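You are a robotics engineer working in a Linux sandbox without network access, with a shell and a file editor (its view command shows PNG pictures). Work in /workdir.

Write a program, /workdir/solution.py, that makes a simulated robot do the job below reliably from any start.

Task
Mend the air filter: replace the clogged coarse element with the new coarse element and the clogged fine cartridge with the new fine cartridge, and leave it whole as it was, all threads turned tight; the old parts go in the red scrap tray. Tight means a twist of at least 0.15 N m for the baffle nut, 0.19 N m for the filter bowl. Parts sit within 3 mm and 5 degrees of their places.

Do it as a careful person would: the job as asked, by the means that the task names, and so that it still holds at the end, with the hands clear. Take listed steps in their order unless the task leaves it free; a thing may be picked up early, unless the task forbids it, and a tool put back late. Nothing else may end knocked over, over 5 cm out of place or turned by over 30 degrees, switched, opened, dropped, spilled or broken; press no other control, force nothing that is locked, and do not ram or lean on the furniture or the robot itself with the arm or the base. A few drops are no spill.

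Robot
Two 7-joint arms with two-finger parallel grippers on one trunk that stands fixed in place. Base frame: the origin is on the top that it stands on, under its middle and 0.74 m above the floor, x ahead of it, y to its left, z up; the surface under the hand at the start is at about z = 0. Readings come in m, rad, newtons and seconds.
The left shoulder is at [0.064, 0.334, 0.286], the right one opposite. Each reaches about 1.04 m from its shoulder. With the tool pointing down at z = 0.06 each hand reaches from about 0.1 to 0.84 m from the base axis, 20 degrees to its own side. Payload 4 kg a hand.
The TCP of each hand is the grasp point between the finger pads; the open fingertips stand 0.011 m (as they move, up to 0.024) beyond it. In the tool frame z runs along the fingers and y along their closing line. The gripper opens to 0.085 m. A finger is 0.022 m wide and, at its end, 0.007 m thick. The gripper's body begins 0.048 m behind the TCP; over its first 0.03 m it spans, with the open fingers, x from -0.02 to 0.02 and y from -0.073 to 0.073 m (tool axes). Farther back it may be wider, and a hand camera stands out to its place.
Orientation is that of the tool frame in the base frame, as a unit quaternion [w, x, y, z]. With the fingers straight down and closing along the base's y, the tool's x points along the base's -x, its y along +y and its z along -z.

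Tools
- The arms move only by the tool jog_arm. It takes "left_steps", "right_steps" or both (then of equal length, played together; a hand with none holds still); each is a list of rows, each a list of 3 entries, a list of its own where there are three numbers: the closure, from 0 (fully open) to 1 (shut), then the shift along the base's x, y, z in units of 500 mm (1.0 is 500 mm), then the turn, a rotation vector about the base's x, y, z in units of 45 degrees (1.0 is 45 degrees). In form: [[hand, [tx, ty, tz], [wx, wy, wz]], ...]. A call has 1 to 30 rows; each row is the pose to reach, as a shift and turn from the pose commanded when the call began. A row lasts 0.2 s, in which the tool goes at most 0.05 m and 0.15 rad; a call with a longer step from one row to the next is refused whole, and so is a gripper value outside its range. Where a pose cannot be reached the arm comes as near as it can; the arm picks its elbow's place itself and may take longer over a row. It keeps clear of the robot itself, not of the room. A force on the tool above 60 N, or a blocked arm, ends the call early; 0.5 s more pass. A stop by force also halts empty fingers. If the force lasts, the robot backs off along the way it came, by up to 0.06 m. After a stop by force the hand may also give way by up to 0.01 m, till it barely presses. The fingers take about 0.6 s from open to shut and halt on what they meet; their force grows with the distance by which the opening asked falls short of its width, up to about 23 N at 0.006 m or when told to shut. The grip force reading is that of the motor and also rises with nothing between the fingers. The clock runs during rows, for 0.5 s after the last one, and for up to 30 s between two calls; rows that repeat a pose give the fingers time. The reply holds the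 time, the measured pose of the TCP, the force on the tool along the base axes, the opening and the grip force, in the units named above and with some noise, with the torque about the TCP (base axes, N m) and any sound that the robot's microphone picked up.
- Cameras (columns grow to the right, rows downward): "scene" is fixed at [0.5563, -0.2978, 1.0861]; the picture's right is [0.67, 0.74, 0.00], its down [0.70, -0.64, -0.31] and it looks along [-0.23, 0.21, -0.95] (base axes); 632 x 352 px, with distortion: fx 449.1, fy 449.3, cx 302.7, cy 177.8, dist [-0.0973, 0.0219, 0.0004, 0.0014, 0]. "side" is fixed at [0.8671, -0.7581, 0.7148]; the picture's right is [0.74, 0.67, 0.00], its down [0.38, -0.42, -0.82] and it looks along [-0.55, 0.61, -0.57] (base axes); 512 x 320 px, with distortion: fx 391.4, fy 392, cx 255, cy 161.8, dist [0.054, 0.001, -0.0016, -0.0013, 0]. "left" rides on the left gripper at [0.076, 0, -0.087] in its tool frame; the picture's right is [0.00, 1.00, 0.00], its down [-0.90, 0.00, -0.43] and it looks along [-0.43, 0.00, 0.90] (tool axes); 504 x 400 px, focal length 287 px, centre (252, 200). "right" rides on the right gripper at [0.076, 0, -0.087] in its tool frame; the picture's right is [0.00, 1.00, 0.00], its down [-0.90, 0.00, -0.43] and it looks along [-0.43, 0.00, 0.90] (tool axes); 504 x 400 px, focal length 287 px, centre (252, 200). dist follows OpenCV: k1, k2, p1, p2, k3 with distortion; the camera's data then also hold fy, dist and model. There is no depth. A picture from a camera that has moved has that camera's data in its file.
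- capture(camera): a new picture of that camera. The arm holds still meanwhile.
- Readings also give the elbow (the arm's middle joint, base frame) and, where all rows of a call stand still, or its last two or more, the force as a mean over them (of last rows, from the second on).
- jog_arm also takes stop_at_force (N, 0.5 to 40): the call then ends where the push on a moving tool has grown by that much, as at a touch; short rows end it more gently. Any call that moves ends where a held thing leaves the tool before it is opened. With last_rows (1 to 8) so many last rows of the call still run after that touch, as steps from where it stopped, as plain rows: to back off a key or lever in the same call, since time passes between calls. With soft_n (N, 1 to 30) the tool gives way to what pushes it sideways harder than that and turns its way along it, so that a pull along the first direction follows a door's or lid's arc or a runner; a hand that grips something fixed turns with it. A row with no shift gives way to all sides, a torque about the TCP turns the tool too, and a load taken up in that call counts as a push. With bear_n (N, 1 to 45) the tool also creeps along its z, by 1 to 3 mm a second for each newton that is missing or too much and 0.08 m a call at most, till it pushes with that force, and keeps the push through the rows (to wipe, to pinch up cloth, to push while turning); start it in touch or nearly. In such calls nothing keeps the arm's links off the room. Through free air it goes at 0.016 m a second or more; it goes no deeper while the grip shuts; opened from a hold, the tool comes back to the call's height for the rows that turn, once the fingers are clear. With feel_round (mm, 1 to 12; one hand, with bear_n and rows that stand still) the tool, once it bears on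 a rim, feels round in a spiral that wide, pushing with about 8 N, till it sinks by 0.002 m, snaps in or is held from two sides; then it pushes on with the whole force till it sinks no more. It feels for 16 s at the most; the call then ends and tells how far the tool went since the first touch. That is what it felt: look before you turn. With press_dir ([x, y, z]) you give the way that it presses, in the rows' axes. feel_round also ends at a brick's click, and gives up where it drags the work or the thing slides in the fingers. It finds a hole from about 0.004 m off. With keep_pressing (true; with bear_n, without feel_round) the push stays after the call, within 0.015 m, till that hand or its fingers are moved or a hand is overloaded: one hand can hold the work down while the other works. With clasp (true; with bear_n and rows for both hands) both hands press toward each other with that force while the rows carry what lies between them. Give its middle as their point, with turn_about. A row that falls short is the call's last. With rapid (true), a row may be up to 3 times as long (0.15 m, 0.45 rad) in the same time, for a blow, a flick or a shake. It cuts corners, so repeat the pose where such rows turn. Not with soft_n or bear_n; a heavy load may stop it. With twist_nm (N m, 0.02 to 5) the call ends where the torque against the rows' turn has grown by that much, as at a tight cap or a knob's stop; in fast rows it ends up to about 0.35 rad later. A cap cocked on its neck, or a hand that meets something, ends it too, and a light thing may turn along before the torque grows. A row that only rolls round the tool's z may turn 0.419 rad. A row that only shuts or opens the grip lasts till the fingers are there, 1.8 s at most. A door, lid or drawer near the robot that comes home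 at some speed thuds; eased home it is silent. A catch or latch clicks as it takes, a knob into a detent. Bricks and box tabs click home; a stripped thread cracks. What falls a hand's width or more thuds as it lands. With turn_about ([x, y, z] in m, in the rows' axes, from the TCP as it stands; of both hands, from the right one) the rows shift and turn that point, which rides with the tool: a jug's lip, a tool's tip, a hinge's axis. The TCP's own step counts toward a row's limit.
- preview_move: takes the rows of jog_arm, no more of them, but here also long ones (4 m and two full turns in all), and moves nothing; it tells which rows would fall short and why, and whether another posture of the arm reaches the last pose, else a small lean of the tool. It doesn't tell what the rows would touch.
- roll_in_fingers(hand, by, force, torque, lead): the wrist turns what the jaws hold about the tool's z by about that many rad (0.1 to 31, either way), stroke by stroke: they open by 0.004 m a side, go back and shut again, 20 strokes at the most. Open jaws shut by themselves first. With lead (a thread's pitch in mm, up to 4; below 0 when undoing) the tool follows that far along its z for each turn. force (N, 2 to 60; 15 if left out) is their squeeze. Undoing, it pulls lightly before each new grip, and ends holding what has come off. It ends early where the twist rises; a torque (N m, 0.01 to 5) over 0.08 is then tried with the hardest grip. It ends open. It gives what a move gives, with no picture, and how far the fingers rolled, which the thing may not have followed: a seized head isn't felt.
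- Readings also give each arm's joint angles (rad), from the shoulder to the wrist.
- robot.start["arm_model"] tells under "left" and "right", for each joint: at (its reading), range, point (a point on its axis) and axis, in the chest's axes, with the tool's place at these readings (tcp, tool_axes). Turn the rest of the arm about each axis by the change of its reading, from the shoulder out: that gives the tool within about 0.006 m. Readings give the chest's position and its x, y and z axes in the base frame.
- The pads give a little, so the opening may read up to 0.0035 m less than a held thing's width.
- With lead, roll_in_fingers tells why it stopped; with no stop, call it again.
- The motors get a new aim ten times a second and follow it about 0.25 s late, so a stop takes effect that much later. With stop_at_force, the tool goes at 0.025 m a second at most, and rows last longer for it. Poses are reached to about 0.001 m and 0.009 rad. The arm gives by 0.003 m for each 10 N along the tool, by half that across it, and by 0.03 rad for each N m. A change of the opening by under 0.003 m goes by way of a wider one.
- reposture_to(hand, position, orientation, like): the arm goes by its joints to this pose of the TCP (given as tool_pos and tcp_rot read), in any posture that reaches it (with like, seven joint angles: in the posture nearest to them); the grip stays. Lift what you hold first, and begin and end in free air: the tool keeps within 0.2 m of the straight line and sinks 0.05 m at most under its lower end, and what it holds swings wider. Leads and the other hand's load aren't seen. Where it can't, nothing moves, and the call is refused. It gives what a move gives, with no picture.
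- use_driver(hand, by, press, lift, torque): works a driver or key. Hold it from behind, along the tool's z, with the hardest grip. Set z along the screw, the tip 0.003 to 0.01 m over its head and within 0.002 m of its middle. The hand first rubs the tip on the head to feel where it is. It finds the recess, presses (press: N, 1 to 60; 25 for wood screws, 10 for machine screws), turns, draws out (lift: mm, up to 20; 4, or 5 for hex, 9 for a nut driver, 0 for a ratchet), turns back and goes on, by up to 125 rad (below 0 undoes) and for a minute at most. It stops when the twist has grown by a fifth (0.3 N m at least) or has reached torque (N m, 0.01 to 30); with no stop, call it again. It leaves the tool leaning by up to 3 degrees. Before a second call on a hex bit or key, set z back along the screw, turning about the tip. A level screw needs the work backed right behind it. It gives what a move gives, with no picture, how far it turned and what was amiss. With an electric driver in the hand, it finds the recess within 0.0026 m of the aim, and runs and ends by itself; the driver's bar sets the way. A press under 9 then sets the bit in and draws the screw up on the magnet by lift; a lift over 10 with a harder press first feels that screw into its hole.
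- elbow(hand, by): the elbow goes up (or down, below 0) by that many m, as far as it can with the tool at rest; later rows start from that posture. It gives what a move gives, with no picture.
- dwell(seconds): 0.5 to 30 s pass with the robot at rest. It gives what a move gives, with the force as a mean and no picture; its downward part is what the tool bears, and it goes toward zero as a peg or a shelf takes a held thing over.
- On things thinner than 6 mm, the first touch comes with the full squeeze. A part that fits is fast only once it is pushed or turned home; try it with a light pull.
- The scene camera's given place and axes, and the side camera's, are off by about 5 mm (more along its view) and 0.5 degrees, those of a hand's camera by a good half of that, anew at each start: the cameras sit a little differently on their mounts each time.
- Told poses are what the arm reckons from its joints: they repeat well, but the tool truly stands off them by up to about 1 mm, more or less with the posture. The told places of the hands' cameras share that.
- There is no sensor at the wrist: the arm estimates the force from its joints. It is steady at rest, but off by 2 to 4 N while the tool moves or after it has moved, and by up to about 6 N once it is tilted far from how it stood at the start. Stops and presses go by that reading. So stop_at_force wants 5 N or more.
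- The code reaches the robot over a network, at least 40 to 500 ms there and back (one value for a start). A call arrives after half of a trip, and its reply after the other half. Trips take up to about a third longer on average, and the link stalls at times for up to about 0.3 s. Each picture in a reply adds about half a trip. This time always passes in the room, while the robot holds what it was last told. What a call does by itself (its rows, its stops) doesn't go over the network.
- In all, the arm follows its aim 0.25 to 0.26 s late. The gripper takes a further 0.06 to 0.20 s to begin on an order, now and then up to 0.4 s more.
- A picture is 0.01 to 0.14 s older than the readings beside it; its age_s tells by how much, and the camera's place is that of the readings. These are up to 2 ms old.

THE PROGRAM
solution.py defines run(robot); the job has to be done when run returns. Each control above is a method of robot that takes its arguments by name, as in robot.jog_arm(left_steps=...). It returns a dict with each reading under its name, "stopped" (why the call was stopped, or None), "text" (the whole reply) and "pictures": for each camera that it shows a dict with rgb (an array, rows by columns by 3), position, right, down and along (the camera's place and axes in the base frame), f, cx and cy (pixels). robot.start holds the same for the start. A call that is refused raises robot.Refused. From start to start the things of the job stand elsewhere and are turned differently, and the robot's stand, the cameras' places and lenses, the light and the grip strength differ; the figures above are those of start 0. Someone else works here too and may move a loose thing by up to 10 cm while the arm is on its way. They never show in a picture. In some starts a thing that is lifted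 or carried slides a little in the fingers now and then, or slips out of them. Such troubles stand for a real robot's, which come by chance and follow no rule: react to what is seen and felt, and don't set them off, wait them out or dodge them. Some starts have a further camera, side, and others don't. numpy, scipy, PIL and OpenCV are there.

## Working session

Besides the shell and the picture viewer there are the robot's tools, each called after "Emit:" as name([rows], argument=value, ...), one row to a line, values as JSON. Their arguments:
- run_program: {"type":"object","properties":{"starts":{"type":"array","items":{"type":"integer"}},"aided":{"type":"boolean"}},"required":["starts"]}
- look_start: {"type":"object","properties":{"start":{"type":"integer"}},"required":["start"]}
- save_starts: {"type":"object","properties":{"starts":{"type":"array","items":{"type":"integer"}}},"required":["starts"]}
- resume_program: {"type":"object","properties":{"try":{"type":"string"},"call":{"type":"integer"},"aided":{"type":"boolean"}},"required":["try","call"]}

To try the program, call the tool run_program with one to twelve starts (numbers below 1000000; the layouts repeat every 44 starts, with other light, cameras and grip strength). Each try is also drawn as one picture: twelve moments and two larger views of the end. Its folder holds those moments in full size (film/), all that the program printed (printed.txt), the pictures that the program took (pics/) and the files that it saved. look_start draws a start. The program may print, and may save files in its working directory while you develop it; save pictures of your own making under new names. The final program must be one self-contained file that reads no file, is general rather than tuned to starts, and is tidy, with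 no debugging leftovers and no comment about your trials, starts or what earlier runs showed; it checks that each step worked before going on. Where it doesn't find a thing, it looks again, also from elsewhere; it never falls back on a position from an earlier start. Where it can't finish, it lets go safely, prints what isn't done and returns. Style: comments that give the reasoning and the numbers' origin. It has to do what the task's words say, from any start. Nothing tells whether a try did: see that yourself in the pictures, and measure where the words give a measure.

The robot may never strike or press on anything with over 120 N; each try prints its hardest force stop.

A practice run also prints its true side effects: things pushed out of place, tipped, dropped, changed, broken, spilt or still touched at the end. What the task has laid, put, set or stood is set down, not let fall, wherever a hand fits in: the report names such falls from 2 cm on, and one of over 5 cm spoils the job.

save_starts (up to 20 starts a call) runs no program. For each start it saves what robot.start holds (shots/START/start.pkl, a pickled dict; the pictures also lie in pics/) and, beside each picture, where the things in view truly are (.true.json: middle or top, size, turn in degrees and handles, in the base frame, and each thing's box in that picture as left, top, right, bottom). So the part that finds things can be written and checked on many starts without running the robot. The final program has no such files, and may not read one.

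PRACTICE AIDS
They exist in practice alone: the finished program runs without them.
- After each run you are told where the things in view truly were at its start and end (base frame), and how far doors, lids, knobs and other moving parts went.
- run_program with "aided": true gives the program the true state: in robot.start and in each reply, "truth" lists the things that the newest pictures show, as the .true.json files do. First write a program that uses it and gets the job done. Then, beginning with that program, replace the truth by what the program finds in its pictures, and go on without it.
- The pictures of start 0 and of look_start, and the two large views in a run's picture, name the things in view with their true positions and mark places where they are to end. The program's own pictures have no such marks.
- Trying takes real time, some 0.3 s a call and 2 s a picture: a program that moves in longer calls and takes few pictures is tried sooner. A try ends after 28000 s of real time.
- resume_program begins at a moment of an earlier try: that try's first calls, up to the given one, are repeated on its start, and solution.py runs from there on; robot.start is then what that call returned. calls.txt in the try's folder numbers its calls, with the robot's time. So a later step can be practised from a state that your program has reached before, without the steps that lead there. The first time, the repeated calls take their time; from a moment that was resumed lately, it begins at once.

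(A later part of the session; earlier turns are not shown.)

```bash
cd /workdir && sed -n 1,290p src/d_room.py
```

```text
# ---------------------------------------------------------------------------------------- room

class Room:
    """What is known of the workplace."""

    def __init__(self):
        self.plate = self.tray = self.leaflet = self.bin = None     # poses (x, y, yaw)
        self.bin_score = 0.2                # how well the bin has been seen
        self.extent = np.zeros((2, 2))      # the bench's corners in the plate's frame
        self.cells = grid(np.arange(-0.7, 1.1, 0.02), np.arange(-1.0, 1.0, 0.02), [0])
        self.bare = np.zeros(len(self.cells), bool)     # cells that were seen to be plain bench
        self.taken = []         # places where a load has met something that was not seen
        self.coarse, self.fine = Station(-1, (0.003, 0.106)), Station(1, (0.006, 0.083))
        self.coarse_bowl = Part("coarse filter's bowl", BOWL, ("dark",), self.coarse, "filter")
        self.fine_bowl = Part("fine filter's bowl", BOWL, ("dark",), self.fine, "filter")
        self.nut = Part("baffle nut", NUT, ("blue",), self.coarse, "filter")
        self.old_element = Part("clogged element", ELEMENT, ("brown",), self.coarse, "filter")
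        self.new_element = Part("new element", ELEMENT, ("white",), self.coarse, "lost")
        self.old_cartridge = Part("clogged cartridge", CARTRIDGE, ("brown", "dark"), self.fine,
                                  "filter")
        self.new_cartridge = Part("new cartridge", CARTRIDGE, ("green", "dark"), self.fine, "lost")
        self.parts = [self.coarse_bowl, self.fine_bowl, self.nut, self.old_element,
                      self.new_element, self.old_cartridge, self.new_cartridge]

    def set_plate(self, pose):
        self.plate = pose
        for station in (self.coarse, self.fine):
            self.set_station(station, placed(pose, [station.side * STATION_OFFSET, 0, 0])[0, 0])

    def set_station(self, station, centre):
        station.centre = at_height(centre, 0)
        for part in self.parts:
            if part.station is station and part.place == "filter":
                self.seat(part)

    def seat(self, part):
        part.place, part.axis = "filter", UP
        part.foot = at_height(part.station.centre, part.kind.seat)

    def local(self, pose, points):
        return (points - at_height(pose, 0)) @ spin(pose[2])

    def within(self, pose, half, points):
        return (np.abs(self.local(pose, points)[..., :2]) < half[:2]).all(axis=-1)

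    def on_bench(self, points):
        flat = self.local(self.plate, points)[..., :2]
        return ((flat > self.extent[0] - 0.02) & (flat < self.extent[1] + 0.02)).all(axis=-1)

    def raster(self, height):
        """Points 4 mm apart all over the bench, in rows and columns."""
        x, y = np.meshgrid(*(np.arange(low - 0.02, high + 0.02, 0.004) for low, high in self.extent.T))
        return np.dstack([x, y, np.full_like(x, height)]) @ spin(self.plate[2]).T + at_height(self.plate, 0)

    def in_tray(self, point):
        return self.tray is not None and self.within(self.tray, TRAY, point)

    def allowed(self, points):
        """Those of the points at which a part may be set down."""
        circles = [(point, 0.04) for point in self.taken]
        circles += [(part.middle, 0.14) for part in self.parts if part.crowded]
        for middle, radius in circles:
            points = points[np.linalg.norm((points - middle)[:, :2], axis=1) > radius]
        return points

    def floor(self, point):
        """The height of what would carry a part that had come to rest at this point."""
        if self.within(self.plate, (0.088, 0.034), point):
            return HOUSING_TOP
        return PLATE[2] * self.within(self.plate, PLATE, point) + TRAY_FLOOR * self.in_tray(point)

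    def landing(self, kind, foot, axis):
        """The foot and axis with which a part comes to rest, if it is let go at this pose."""
        middle, stands = foot + axis * kind.height / 2, abs(axis[2]) > 0.5
        sense = 1 if kind.reversible else np.sign(axis[2])
        axis = sense * UP if stands else unit(at_height(axis, 0))
        height = self.floor(middle) + (kind.height / 2 if stands else kind.radius)
        return at_height(middle, height) - axis * kind.height / 2, axis

    def hide_decoys(self, view):
        """The brass ports and the leaflet's drawings look like parts; a part may show against them."""
        for side in (-1, 1):
            port = grid((side * 0.088, side * 0.11), (-0.009, 0.009), (0.026, 0.044))
            view.hide_hull(placed(self.plate, port)[0], 7)
        if self.leaflet is not None:
            corners = [leaflet_face((-1.04, 1.04), (-0.02, 1.03)),
                       grid((-LEAFLET[0], LEAFLET[0]), [0.193], [0])]
            view.hide_hull(placed(self.leaflet, np.vstack(corners))[0], 7)

    def note_bin(self, view):
        """Keeps the best sight of the parts bin. One from afar is never the best there can be."""
        limit = 0.62 if view.position[2] > 0.55 else 1.0
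        seeds = view.blobs("orange", 0.06, 0.002, 0.1, 3)
        seeds = seeds[self.on_bench(seeds) & ~self.within(self.plate, PLATE + 0.08, seeds)]
        if self.bin_score < limit:
            score, pose = find_box(view, "orange", BIN, seeds)
            if score > self.bin_score:
                self.bin, self.bin_score = pose, min(score, limit)

    def note_bench(self, view):
        """Widens the known extent of the bench, and notes where it is bare."""
        points = self.local(self.plate, bench_points(view))[:, :2]
        if len(points) > 200:
            low, high = np.percentile(points, (0.1, 99.9), axis=0)
            self.extent = np.array([np.minimum(self.extent[0], low), np.maximum(self.extent[1], high)])
        self.bare |= view.read(view.colours["bench"] * view.open, self.cells) > 0.8

    def note_clutter(self, view, point):
        """Notes what a close view shows to be other than bench, within a hand's width of a point."""
        near = np.linalg.norm((self.cells - point)[:, :2], axis=1) < 0.05
        self.bare &= ~(near & (view.read((1 - view.colours["bench"]) * view.open, self.cells) > 0.8))

    def filter_body(self):
        return [block(self.plate, (0, 0, 0), PLATE, 0.002),
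                block(self.plate, (0, 0, 0), (0.088, 0.035, HOUSING_TOP), 0.003),   # housings
                block(self.plate, (0, 0, 0), (0.085, 0.05, 0.03), 0.002),           # their clamps
                block(self.plate, (0, 0, 0.035), (0.11, 0.009, 0.009), 0.003)]      # their ports

    def solids(self, skip=()):
        """All that the arms must keep clear of, but for the parts and stations in skip."""
        solids = [rod(*item) for item in MAST]
        if self.plate is None:      # nothing is known yet, so all that is low counts as taken
            return solids + [box(np.zeros(3), (2, 2, 0.28), np.eye(3), 0)]
        # The bench stands in a corner: walls run behind the leaflet and beyond the fine filter's end.
        solids += [block(self.plate, (self.extent[1, 0] + 0.5, 0, 0), (0.5, 3, 3), 0),
                   block(self.plate, (0, self.extent[1, 1] + 0.51, 0), (3, 0.5, 3), 0)]
        solids += self.filter_body()
        if self.leaflet is not None:    # its face, its back and the hollow between them
            solids += [block(self.leaflet, LEAFLET * (0, 0.5, 0.5), (LEAFLET[0], 0.002, 0.153), 0.012,
                             -np.pi / 6),
                       block(self.leaflet, (0, 0.172, 0.13), (LEAFLET[0], 0.02, 0.133), 0.012),
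                       block(self.leaflet, (0, 0.12, 0), (LEAFLET[0], 0.06, 0.09), 0.012)]
        for x, y in ((-1, 0), (1, 0), (0, -1), (0, 1)) if self.tray is not None else ():
            solids.append(block(self.tray, (TRAY - 0.003) * (x, y, 0),
                                np.where((x, y, 0), 0.003, TRAY), 0.004))
        if self.bin is not None:        # a poor fit may be off by 0.07 m, a good one by 0.015 m
            solids.append(block(self.bin, (0, 0, 0), BIN,
                                np.interp(self.bin_score, (0.45, 0.65), (0.07, 0.015))))
        for station in (self.coarse, self.fine):
            if station not in skip:
                solids.append(drum(station.centre, UP, 0.022, 0.071, 0.002))        # the neck
                solids.append(drum(station.centre, UP, *station.pin, 0.002))
        solids += [drum(part.foot, part.axis, part.kind.radius, part.kind.height, 0.003)
                   for part in self.parts
                   if part.place in ("filter", "bench", "tray") and part not in skip
                   and not (part.place == "filter" and part.station in skip)]
        return solids


# ------------------------------------------------------------------------------------ planning

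LYING = (np.pi / 2, -np.pi / 2)     # how far a part is tipped when it lies


@dataclass
class Reach:
    """A pose to work at, which the hand enters and leaves along a straight line."""
    arm: Arm
    pos: np.ndarray
    rot: np.ndarray
    lift: np.ndarray        # from it to where the hand arrives
    opening: float          # of the fingers, when they are not holding
    postures: np.ndarray    # above it, and at it
    cost: float
    turn: float = 0.0       # how far the hand may roll there

    @property
    def above(self):
        return self.pos + self.lift


def in_field(pos, rot, points):
    """For each pose of a hand, which points are in its camera's picture, clear of the fingers."""
    local = (points - pos[:, None]) @ rot - CAMERA
    along, down = local @ (-0.43, 0, 0.9), local @ (-0.9, 0, -0.43)
    return (np.abs(local[..., 1]) < 0.7 * along) & (np.abs(down + 0.25 * along) < 0.3 * along)


class Planner:
    """Chooses poses that an arm can reach with room to spare."""

    def __init__(self, room, arms):
        self.room, self.arms = room, arms
        self.failed = []        # reaches that the hand did not get to, so others are better

    def other(self, arm):
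        return self.arms[arm is self.arms[0]]

    def solids(self, arm, skip=()):
        """Of the other arm only the column counts here; the rest of it can make way."""
        return self.room.solids(skip) + [rod(*item) for item in column(self.other(arm).chain)]

    def furniture(self, skip=()):
        return self.room.solids(skip) + [rod(*item) for arm in self.arms for item in column(arm.chain)]

    def rate(self, arm, pos, rot, lift, on_hand, skip, slack=0.0):
        """Postures above and at each pose, and a cost that grows as room gets short."""
        pos, chain, solids = np.broadcast_to(pos, (len(rot), 3)), arm.chain, self.solids(arm, skip)
        (high, low), cost = np.full((2, len(rot), 7), np.nan), np.full(len(rot), np.inf)
        hand = on_hand[:, :3] @ rot.transpose(0, 2, 1) + pos[:, None]
        good = gaps(solids, hand, on_hand[:, 3]).min(axis=1) + slack > 0
        if good.any():
            low[good] = chain.inverse(pos[good], rot[good])
            good &= chain.usable(low)
        if good.any():
            high[good] = chain.inverse((pos + lift)[good], rot[good], low[good])
            good &= chain.usable(high)
        if good.any():
            way = np.linspace(low[good], high[good], 4).reshape(-1, 7)
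            room, height = (value.reshape(4, -1) for value in arm.clearance(way, on_hand, solids))
            clear = (room + slack * np.array([[1], [1], [0.5], [0]]) > 0) & (height > -0.001)
            cost[good] = np.where(clear.all(axis=0),
                                  3 * np.maximum(1 - room.min(axis=0) / 0.025, 0) ** 2
                                  + 0.05 * high[good, 6] ** 2
                                  + 0.1 * np.abs(high[good, 6] - arm.joints[6]), np.inf)
        for reach in self.failed:
            near = (np.linalg.norm(pos - reach.pos, axis=1) < 0.06) & (reach.arm is arm)
            cost += near * (1 + 2 * ((rot * reach.rot).sum(axis=(1, 2)) > 1 + 2 * np.cos(0.45)))
        return np.stack([high, low], axis=1), cost

    def sweep(self, arm, pos, height, opening, skip, turns):
        """An upright reach at which the hand can roll by one of the turns, the larger the better."""
        count, lift = 32, height * UP
        rot = hand_rotation(np.arange(count) * TURN / count)
        postures, cost = self.rate(arm, pos, rot, lift, hand_balls(opening), skip)
        options = []
        for turn in turns:
            steps = round(turn / TURN * count)
            worst = np.max([np.roll(cost, -step) for step in range(min(steps, 0), max(steps, 0) + 1)],
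                           axis=0) + 0.3 * cost + abs(turns[0]) - abs(turn)
            k = np.argmin(worst)
            options.append(Reach(arm, pos, rot[k], lift, opening, postures[k], worst[k],
                                 steps * TURN / count))
        best = min(options, key=lambda reach: reach.cost)
        return best if np.isfinite(best.cost) else None

    def at_filter(self, part, arm, sense):
        """The reach for taking a part off the filter (sense 1) or putting it on (sense -1)."""
        kind, station = part.kind, part.station
        # Up there a load clears the pin and the parts beneath it, and empty fingers clear the part.
        lift = max(station.pin[1] - kind.seat, kind.height - kind.grip + 0.021) + 0.02
        turns = sense * np.array([2.75, 2.35, 1.95, 1.55, 1.0] if kind.pitch else [0.0])
        return self.sweep(arm, at_height(station.centre, kind.seat + kind.grip), lift,
                          kind.width + 0.018, (station,), turns)

    def from_above(self, part, arm, foot):
        """The reach for taking a standing part with two grips that cross."""
        kind = part.kind
        options = [self.sweep(arm, foot + kind.grip * UP, HOVER - kind.grip, kind.width + spare,
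                              (part,), (1.57, -1.57, 1.0, -1.0)) for spare in (0.024, 0.014)]
        options = [reach for reach in options if reach]
        return min(options, key=lambda reach: reach.cost - 80 * reach.opening, default=None)

    def ways(self, part, cramped):
        """The ways of holding a part: the leans, yaws and rolls that will do, and points on it.

        In a cramped place the hand may be rolled round a lying part, and a bowl taken by its plug.
        """
        kind, heading = part.kind, np.arctan2(part.axis[1], part.axis[0])
        leans = (0, 0.3, -0.3, 0.6, -0.6, 0.8, -0.8, 1.0) + cramped * (-1.0,)
        if not part.lying:
            return [(leans, np.arange(24) * TURN / 24, [0], [part.foot + (kind.grip - PINCH) * UP])]
        shares = (1, 0.7, 1.3) + cramped * (0.4, 1.6)
        rolls = (0,) + cramped * (-0.45, -0.25, 0.25, 0.45)
        # One end may be propped up, but a grip as low as for a level part does no harm.
        foot = at_height(part.foot, self.room.floor(part.middle) + kind.radius)
        axis = at_height(part.axis, 0)
        points = foot + np.outer(shares, axis * min(kind.height / 2, 0.04))
        ways = [(leans, [yaw], rolls, points) for yaw in (heading, heading + np.pi)]
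        if kind is not BOWL:        # end to end, if it has rolled against something
            points = points[0] + np.outer((0, 0.005, -0.005), np.cross(UP, axis))
            ways.append((leans, [heading - np.pi / 2, heading + np.pi / 2], [0], points))
        elif cramped:
            ways.append(([0], [heading, heading + np.pi], rolls + (-0.7, 0.7),
                         [foot + PLUG_GRIP * axis - 0.005 * UP]))
        return ways

    def spoiled(self, part, pos, rot, span, opening):
        """Which poses would strike a part with the palm, or grip the tray's wall along with it."""
        balls = np.vstack([hand_balls(span)[:4], hand_balls(opening)])
        centres = balls[:, :3] @ rot.transpose(0, 2, 1) + pos[:, None]
        body = drum(part.foot, part.axis, part.kind.radius, part.kind.height, 0.002)
        tips = centres[:, :8]
        beyond = self.room.in_tray(tips) != self.room.in_tray(part.middle)
        return ((gaps([body], centres[:, 16:], balls[16:, 3]) < 0).any(axis=1)
                | (beyond & (tips[..., 2] < TRAY[2] + 0.008)).any(axis=1))

    def grasps(self, part, arm, cramped):
        """The best reach for each way of holding a part as it stands or lies, at each lean."""
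```

```bash
cd /workdir && sed -n 290,540p src/d_room.py
```

```text
        """The best reach for each way of holding a part as it stands or lies, at each lean."""
        kind, level, reaches = part.kind, self.room.floor(part.middle), []
        # The solids are padded. Where the part itself is, there must be room for a finger as well.
        balls = part_balls(kind, part.foot, part.axis)
        room = gaps(self.furniture((part,)), balls[:, :3], balls[:, 3]).min()
        slack = np.clip(0.006 - room, 0, 0.016)
        for *angles, points in self.ways(part, cramped):
            lean, yaw, roll, which = grid(*angles, range(len(points))).T
            rot = rotation(np.outer(roll, part.axis)) @ hand_rotation(yaw, lean)
            pos = np.array(points)[which.astype(int)]
            # The pads end 6 mm past the point, and their corners stay 3 mm above the floor.
            lowest = level + 0.003 + 0.006 * np.cos(lean) + 0.012 * np.abs(np.sin(lean))
            pos[:, 2] = np.maximum(pos[:, 2], lowest)
            pos -= PINCH * rot[:, :, 2]
            # Into a cramped place the hand comes along its fingers, else straight down.
            way_out = -rot[:, :, 2] if cramped else UP[None]
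            lift = way_out * np.clip((HOVER - pos[:, 2:]) / way_out[:, 2:], 0.07, 0.13)
            best, span = {}, part.span(pos[0], rot[0])
            for spare in (0.022, 0.012):
                opening = span + spare
                postures, cost = self.rate(arm, pos, rot, lift, hand_balls(opening), (part,), slack)
                cost[self.spoiled(part, pos, rot, span, opening)] = np.inf
                cost += (2 * np.abs(lean) + 3 * np.abs(roll) + 80 * (0.022 - spare)
                         + (span != kind.width) + (which > 0) + (which > 2))
                for k in np.flatnonzero(np.isfinite(cost)):
                    if lean[k] not in best or cost[k] < best[lean[k]].cost:
                        best[lean[k]] = Reach(arm, pos[k], rot[k], lift[k], opening, postures[k],
                                              cost[k])
            reaches += best.values()
        return reaches

    def unhooking(self, arm):
        """The level shift, if any, after which a load can be lifted without catching on anything."""
        balls = arm.on_hand()
        shifts = np.vstack([0 * UP, 0.03 * spin(np.arange(16) * TURN / 16)[:, :, 0]])
        way = np.linspace(0.002 * UP, shifts + 0.002 * UP, 4)
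        way = np.vstack([way, np.linspace(way[-1], shifts + 0.06 * arm.way_out, 8)])
        room = gaps(self.furniture(), way[:, :, None] + balls[:, :3] @ arm.rot.T + arm.pos, balls[:, 3])
        overlap = np.maximum(-room.min(axis=2), 0).mean(axis=0)
        return shifts[np.argmin(overlap + 0.05 * np.linalg.norm(shifts, axis=1))]

    def placings(self, arm, part, hold, spots, tips, lift=0.065 * UP):
        """Reaches that set a held part down on spots (point, cost), tipped so far; best first."""
        points, costs = (np.array([spot[k] for spot in spots]) for k in (0, 1))
        kind, (foot, axis), reaches = part.kind, hold, []
        end_on = abs(axis[1]) > 0.7
        opening = (kind.height if end_on else kind.width) + 0.016
        balls = np.vstack([hand_balls(opening), part_balls(kind, foot, axis)])
        # The fingertips may touch down first, if the part is then only a few mm above the bench.
        # A grasp is planned with a smaller gap, since the hold will not be just as foreseen.
        gap = 0.012 if part.place == "hand" else 0.009
        for tipped in tips if len(points) else ():
            lean = (np.arctan2(axis[0], -axis[2]) + tipped + np.pi) % TURN - np.pi
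            if end_on:      # it stays level however the hand leans
                lean = 0.0 if tipped == LYING[0] else np.inf
            if abs(lean) > 1.3:
                continue
            which, yaws = grid(range(len(points)), np.arange(16) * TURN / 16).T
            which, rot = which.astype(int), hand_rotation(yaws, lean)
            middle = foot + axis * kind.height / 2
            height = kind.height / 2 * abs(np.cos(tipped)) + kind.radius * abs(np.sin(tipped))
            below = (balls[:, 3] - (balls[:, :3] - middle) @ rot[0, 2]).max()
            pos = points[which] + np.clip(below, height, height + gap) * UP - rot @ middle
            postures, cost = self.rate(arm, pos, rot, lift, balls, (part,))
            reaches += [Reach(arm, pos[k], rot[k], lift, opening, postures[k], cost[k] + costs[which[k]])
                        for k in np.flatnonzero(np.isfinite(cost))]
        return sorted(reaches, key=lambda reach: reach.cost)

    def in_tray(self, arm, part, hold):
        """The reach that puts a held part in the tray: standing, else a little aslant, else lying."""
        if sum(reach.arm is arm and self.room.in_tray(reach.pos) for reach in self.failed) == 3:
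            return None     # the other arm may have a better way there
        offsets = grid(np.linspace(-0.057, 0.057, 7), np.linspace(-0.036, 0.036, 5), [TRAY_FLOOR])
        spots = [(point, 3 * np.linalg.norm(point - part.station.centre))
                 for point in self.room.allowed(placed(self.room.tray, offsets)[0])]
        for tips in ((0, np.pi), (0.16, -0.16), LYING):
            for reach in self.placings(arm, part, hold, spots, tips, 0.055 * UP):
                return reach
        return None

    def spots(self, part, arms):
        """Free places on the bench that these arms reach, the roomiest near its filter first."""
        room = self.room
        shape = len(np.unique(room.cells[:, 0])), -1
        # Gaps left by small things close up; a hand's width is kept from the bench's edge.
        bare = cv2.morphologyEx(room.bare.reshape(shape).astype(np.uint8), cv2.MORPH_CLOSE,
                                np.ones((3, 3), np.uint8))
        cells = room.allowed(room.cells[cv2.erode(bare, np.ones((5, 5), np.uint8)).ravel() > 0])
        edge = room.local(room.plate, cells)[:, :2]
        edge = np.minimum(edge - room.extent[0], room.extent[1] - edge).min(axis=1)
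        solids = self.furniture((part,))
        space = np.min([gaps(solids, cells + height * UP, 0) for height in (0.01, 0.06, 0.13)], axis=0)
        cost = (3 * np.linalg.norm(cells - part.station.centre, axis=1)
                + 3 * ramp(space, 0.11, 0.04) ** 2 + ramp(edge, 0.13, 0.05))
        cost[(space < 0.045) | (edge < 0.05)] = np.inf
        for arm in arms:
            out = np.linalg.norm((cells - arm.chain.points[0])[:, :2], axis=1)
            cost += ramp(out, 0.3, 0.24) + ramp(out, 0.6, 0.7) + np.where(
                (out < 0.245) | (out > 0.7), np.inf, 0)
        chosen = []
        for k in np.argsort(cost)[:np.isfinite(cost).sum()]:
            if all(np.linalg.norm(cells[k] - cells[j]) > 0.035 for j in chosen):
                chosen.append(k)
            if len(chosen) == 12:
                break
        return list(zip(cells[chosen], cost[chosen]))

    def handy_spots(self, part, giver, taker):
        """Free places from which the taker can pick the part up from above; and dearer, others."""
        handy = []
        for point, cost in self.spots(part, [giver, taker]):
            reach = self.from_above(part, taker, point)
            handy += [(point, cost + reach.cost)] if reach else []
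            if len(handy) == 4:
                break
        return handy + [(point, cost + 8) for point, cost in self.spots(part, [giver])[::2]]

    def standing(self, arm, part, hold, spots):
        return self.placings(arm, part, hold, spots, (0, np.pi) if part.kind.reversible else (0,))

    def any_grasps(self, part, taker):
        """Either arm's grasps, the best first, each with the hold that it gives."""
        grasps = []
        for cramped in (False, True):
            if all(reach.cost > 4 for reach in grasps):
                grasps += [reach for arm in self.arms for reach in self.grasps(part, arm, cramped)]
        grasps.sort(key=lambda reach: reach.cost + 1.5 * (reach.arm is not taker))
        return [(reach, part.hold(reach.pos, reach.rot)) for reach in grasps]

    def erecting(self, part, grasps, spots):
        """The one of the grasps after which a part is best stood on one of that arm's spots."""
        best, least = None, np.inf
        for reach, hold in grasps:
            # A part that is hemmed in is better moved first than grasped aslant with no room to spare.
            if reach.cost < min(least, grasps[0][0].cost + 4):
                for place in self.standing(reach.arm, part, hold, spots[reach.arm])[:1]:
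                    if reach.cost + place.cost < least:
                        best, least = reach, reach.cost + place.cost
        return best

    def aside(self, arm, part, hold, taker):
        """The reach that leaves a held part handy for the taker.

        It is stood up if the hold allows that, or else laid so that the next grasp will.
        """
        spots = {arm: self.handy_spots(part, arm, taker)}
        for reach in self.standing(arm, part, hold, spots[arm]):
            return reach
        spots[self.other(arm)] = self.handy_spots(part, self.other(arm), taker)
        options = self.placings(arm, part, hold, spots[arm], LYING)
        fresh, tried = [], [part]       # laying it down as it was would gain nothing
        for reach in options:
            foot, axis = self.room.landing(part.kind, reach.pos + reach.rot @ hold[0], reach.rot @ hold[1])
            if len(fresh) < 24 and not any(np.linalg.norm(foot - laid.foot) < 0.1 and axis @ laid.axis > 0.8
                                           for laid in tried):
                fresh.append(reach)
                tried.append(replace(part, place="bench", foot=foot, axis=axis))
                grasps = [grasp for grasp in self.any_grasps(tried[-1], taker) if grasp[0].cost < 3.5]
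                if self.erecting(tried[-1], grasps, spots):
                    return reach
        return next(iter(fresh or options or self.placings(arm, part, hold, spots[arm], [np.pi])), None)

    def shifting(self, part, taker):
        """A grasp after which a part can be left handier for the taker; standing, if possible."""
        grasps = self.any_grasps(part, taker)
        spots = {arm: self.handy_spots(part, arm, taker) for arm in {reach.arm for reach, _ in grasps}}
        return self.erecting(part, grasps, spots) or next(
            (reach for reach, hold in grasps
             if self.placings(reach.arm, part, hold, spots[reach.arm], LYING + (0,))), None)

    def for_fitting(self, part, taker):
        """A grasp, and whether it is the last: one that holds the part upright and centred."""
        reach = part.upright and self.from_above(part, taker, part.foot)
        return (reach, True) if reach and reach.cost < 4 else (self.shifting(part, taker), False)

    def for_scrapping(self, part, taker):
        """A grasp, and whether it is the last: one with which the part can go in the tray."""
        for reach, hold in self.any_grasps(part, taker)[:8]:
            if self.in_tray(reach.arm, part, hold):
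                return reach, True
        return self.shifting(part, taker), False

    def work_zone(self, arm):
        """The space that an arm is likely to need, as solids."""
        room = self.room
        points = [room.coarse.centre, room.fine.centre]
        points += [part.foot for part in room.parts if part.place == "bench"]
        points += [] if room.tray is None else [room.tray]
        shoulder = arm.chain.points[1]
        return [solid for point in points for solid in (
            rod(at_height(point, 0), at_height(point, 0.45), 0.09),
            rod(at_height(point, 0.45), at_height((shoulder + at_height(point, 0)) / 2, 0.65), 0.06))]

    def rests(self, arm, needed):
        """Postures in which an idle arm is less in the other's way than now, the best first."""
        chain, now = arm.chain, arm.joints
        bearing, out, height = grid(np.arange(24) * TURN / 24, (0.2, 0.3, 0.42), (0.34, 0.44)).T
        pos = at_height(chain.points[0], 0) + out[:, None] * spin(bearing)[:, :, 0] + np.outer(height, UP)
        joints = chain.inverse(pos, hand_rotation(bearing))
        joints = np.vstack([joints * [1, 1, 1, 1, 1, 1, 0] + [0, 0, 0, 0, 0, 0, roll]
                            for roll in (-1.6, 0, 1.6)])
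        joints = np.vstack([now, joints[chain.usable(joints)]])
        centres, radii = arm_balls(chain, joints, arm.on_hand())
        solids = self.solids(arm) + self.other(arm).solids()
        room = arm.clearance(joints, arm.on_hand(), solids)[0]
        cost = (30 * ramp(gaps(needed, centres, radii).min(axis=1), 0.06, -0.06)
                + (ramp(gaps(self.work_zone(self.other(arm)), centres, radii), 0.1, -0.1) ** 2).sum(axis=1)
                + 2 * ramp(room, 0.06, 0.02) + 0.15 * np.linalg.norm(joints - now, axis=1))
        cost[1:] += np.where(room[1:] > 0.02, 1.0, np.inf)
        joints, cost, staying = joints[cost < cost[0]], cost[cost < cost[0]], cost[0]
        if len(joints):     # one that lies beyond the mast or the other arm is hard to get to
            way = np.linspace(now, joints, 10)[2:].reshape(-1, 7)
            cost += 6 * (arm.clearance(way, arm.on_hand(), solids)[0].reshape(8, -1).min(axis=0) < 0)
        return [joints[k] for k in np.argsort(cost) if cost[k] < staying]

    def viewpoints(self, interest):
        """Reaches from which a hand camera sees most of the cells of interest, the best first."""
        cells, reaches = self.room.cells[interest > 0], []
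        bearing, out, yaw = grid(np.arange(16) * TURN / 16, (0.27, 0.4, 0.55), np.arange(6) * TURN / 6).T
        rot = hand_rotation(bearing + yaw)
        for arm in self.arms:
            pos = at_height(arm.chain.points[0], 0.3) + out[:, None] * spin(bearing)[:, :, 0]
            postures, cost = self.rate(arm, pos, rot, 0.0, arm.on_hand(), ())
            effort = 1 + 0.1 * np.linalg.norm(postures[:, 0] - arm.joints, axis=1)
            gain = in_field(pos, rot, cells) @ interest[interest > 0] / effort
            reaches += [Reach(arm, pos[k], rot[k], 0.0, arm.opening, postures[k], -gain[k])
                        for k in np.flatnonzero(cost < 1)]
        return sorted(reaches, key=lambda reach: reach.cost)

    def close_views(self, part):
        """Reaches from which a hand camera has a clear view of a part, the best first."""
        bearing, out, yaw, height, lean = grid(np.arange(8) * TURN / 8, (0.04, 0.12, 0.2),
                                               np.arange(8) * TURN / 8, (0.16, 0.25), (0, 0.5, -0.5)).T
        rot = hand_rotation(yaw, lean)
        pos = at_height(part.middle, 0) + out[:, None] * spin(bearing)[:, :, 0] + np.outer(height, UP)
        sight = pos + rot @ CAMERA - part.middle
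        effort = 10 * np.linalg.norm(sight, axis=1) + np.abs(lean)
        if not part.sure:
            effort += 4 * ramp(np.abs(unit(sight) @ part.axis), 0.6, 0.4)
        useful = np.flatnonzero(in_field(pos, rot, part.middle[None])[:, 0])
        rays = part.middle + np.linspace(0.15, 1, 18)[:, None, None] * sight[useful]
        effort[useful] += 4 * ramp(gaps(self.furniture((part,)), rays, 0).min(axis=0), 0.015, -0.005)
        reaches = []
        for arm in self.arms:
            postures, cost = self.rate(arm, pos[useful], rot[useful], 0.0, arm.on_hand(), ())
            cost += effort[useful] + 2 * np.linalg.norm(pos[useful] - arm.pos, axis=1)
            reaches += [Reach(arm, pos[useful[k]], rot[useful[k]], 0.0, arm.opening, postures[k], cost[k])
                        for k in np.flatnonzero(np.isfinite(cost))]
        return sorted(reaches, key=lambda reach: reach.cost)
```

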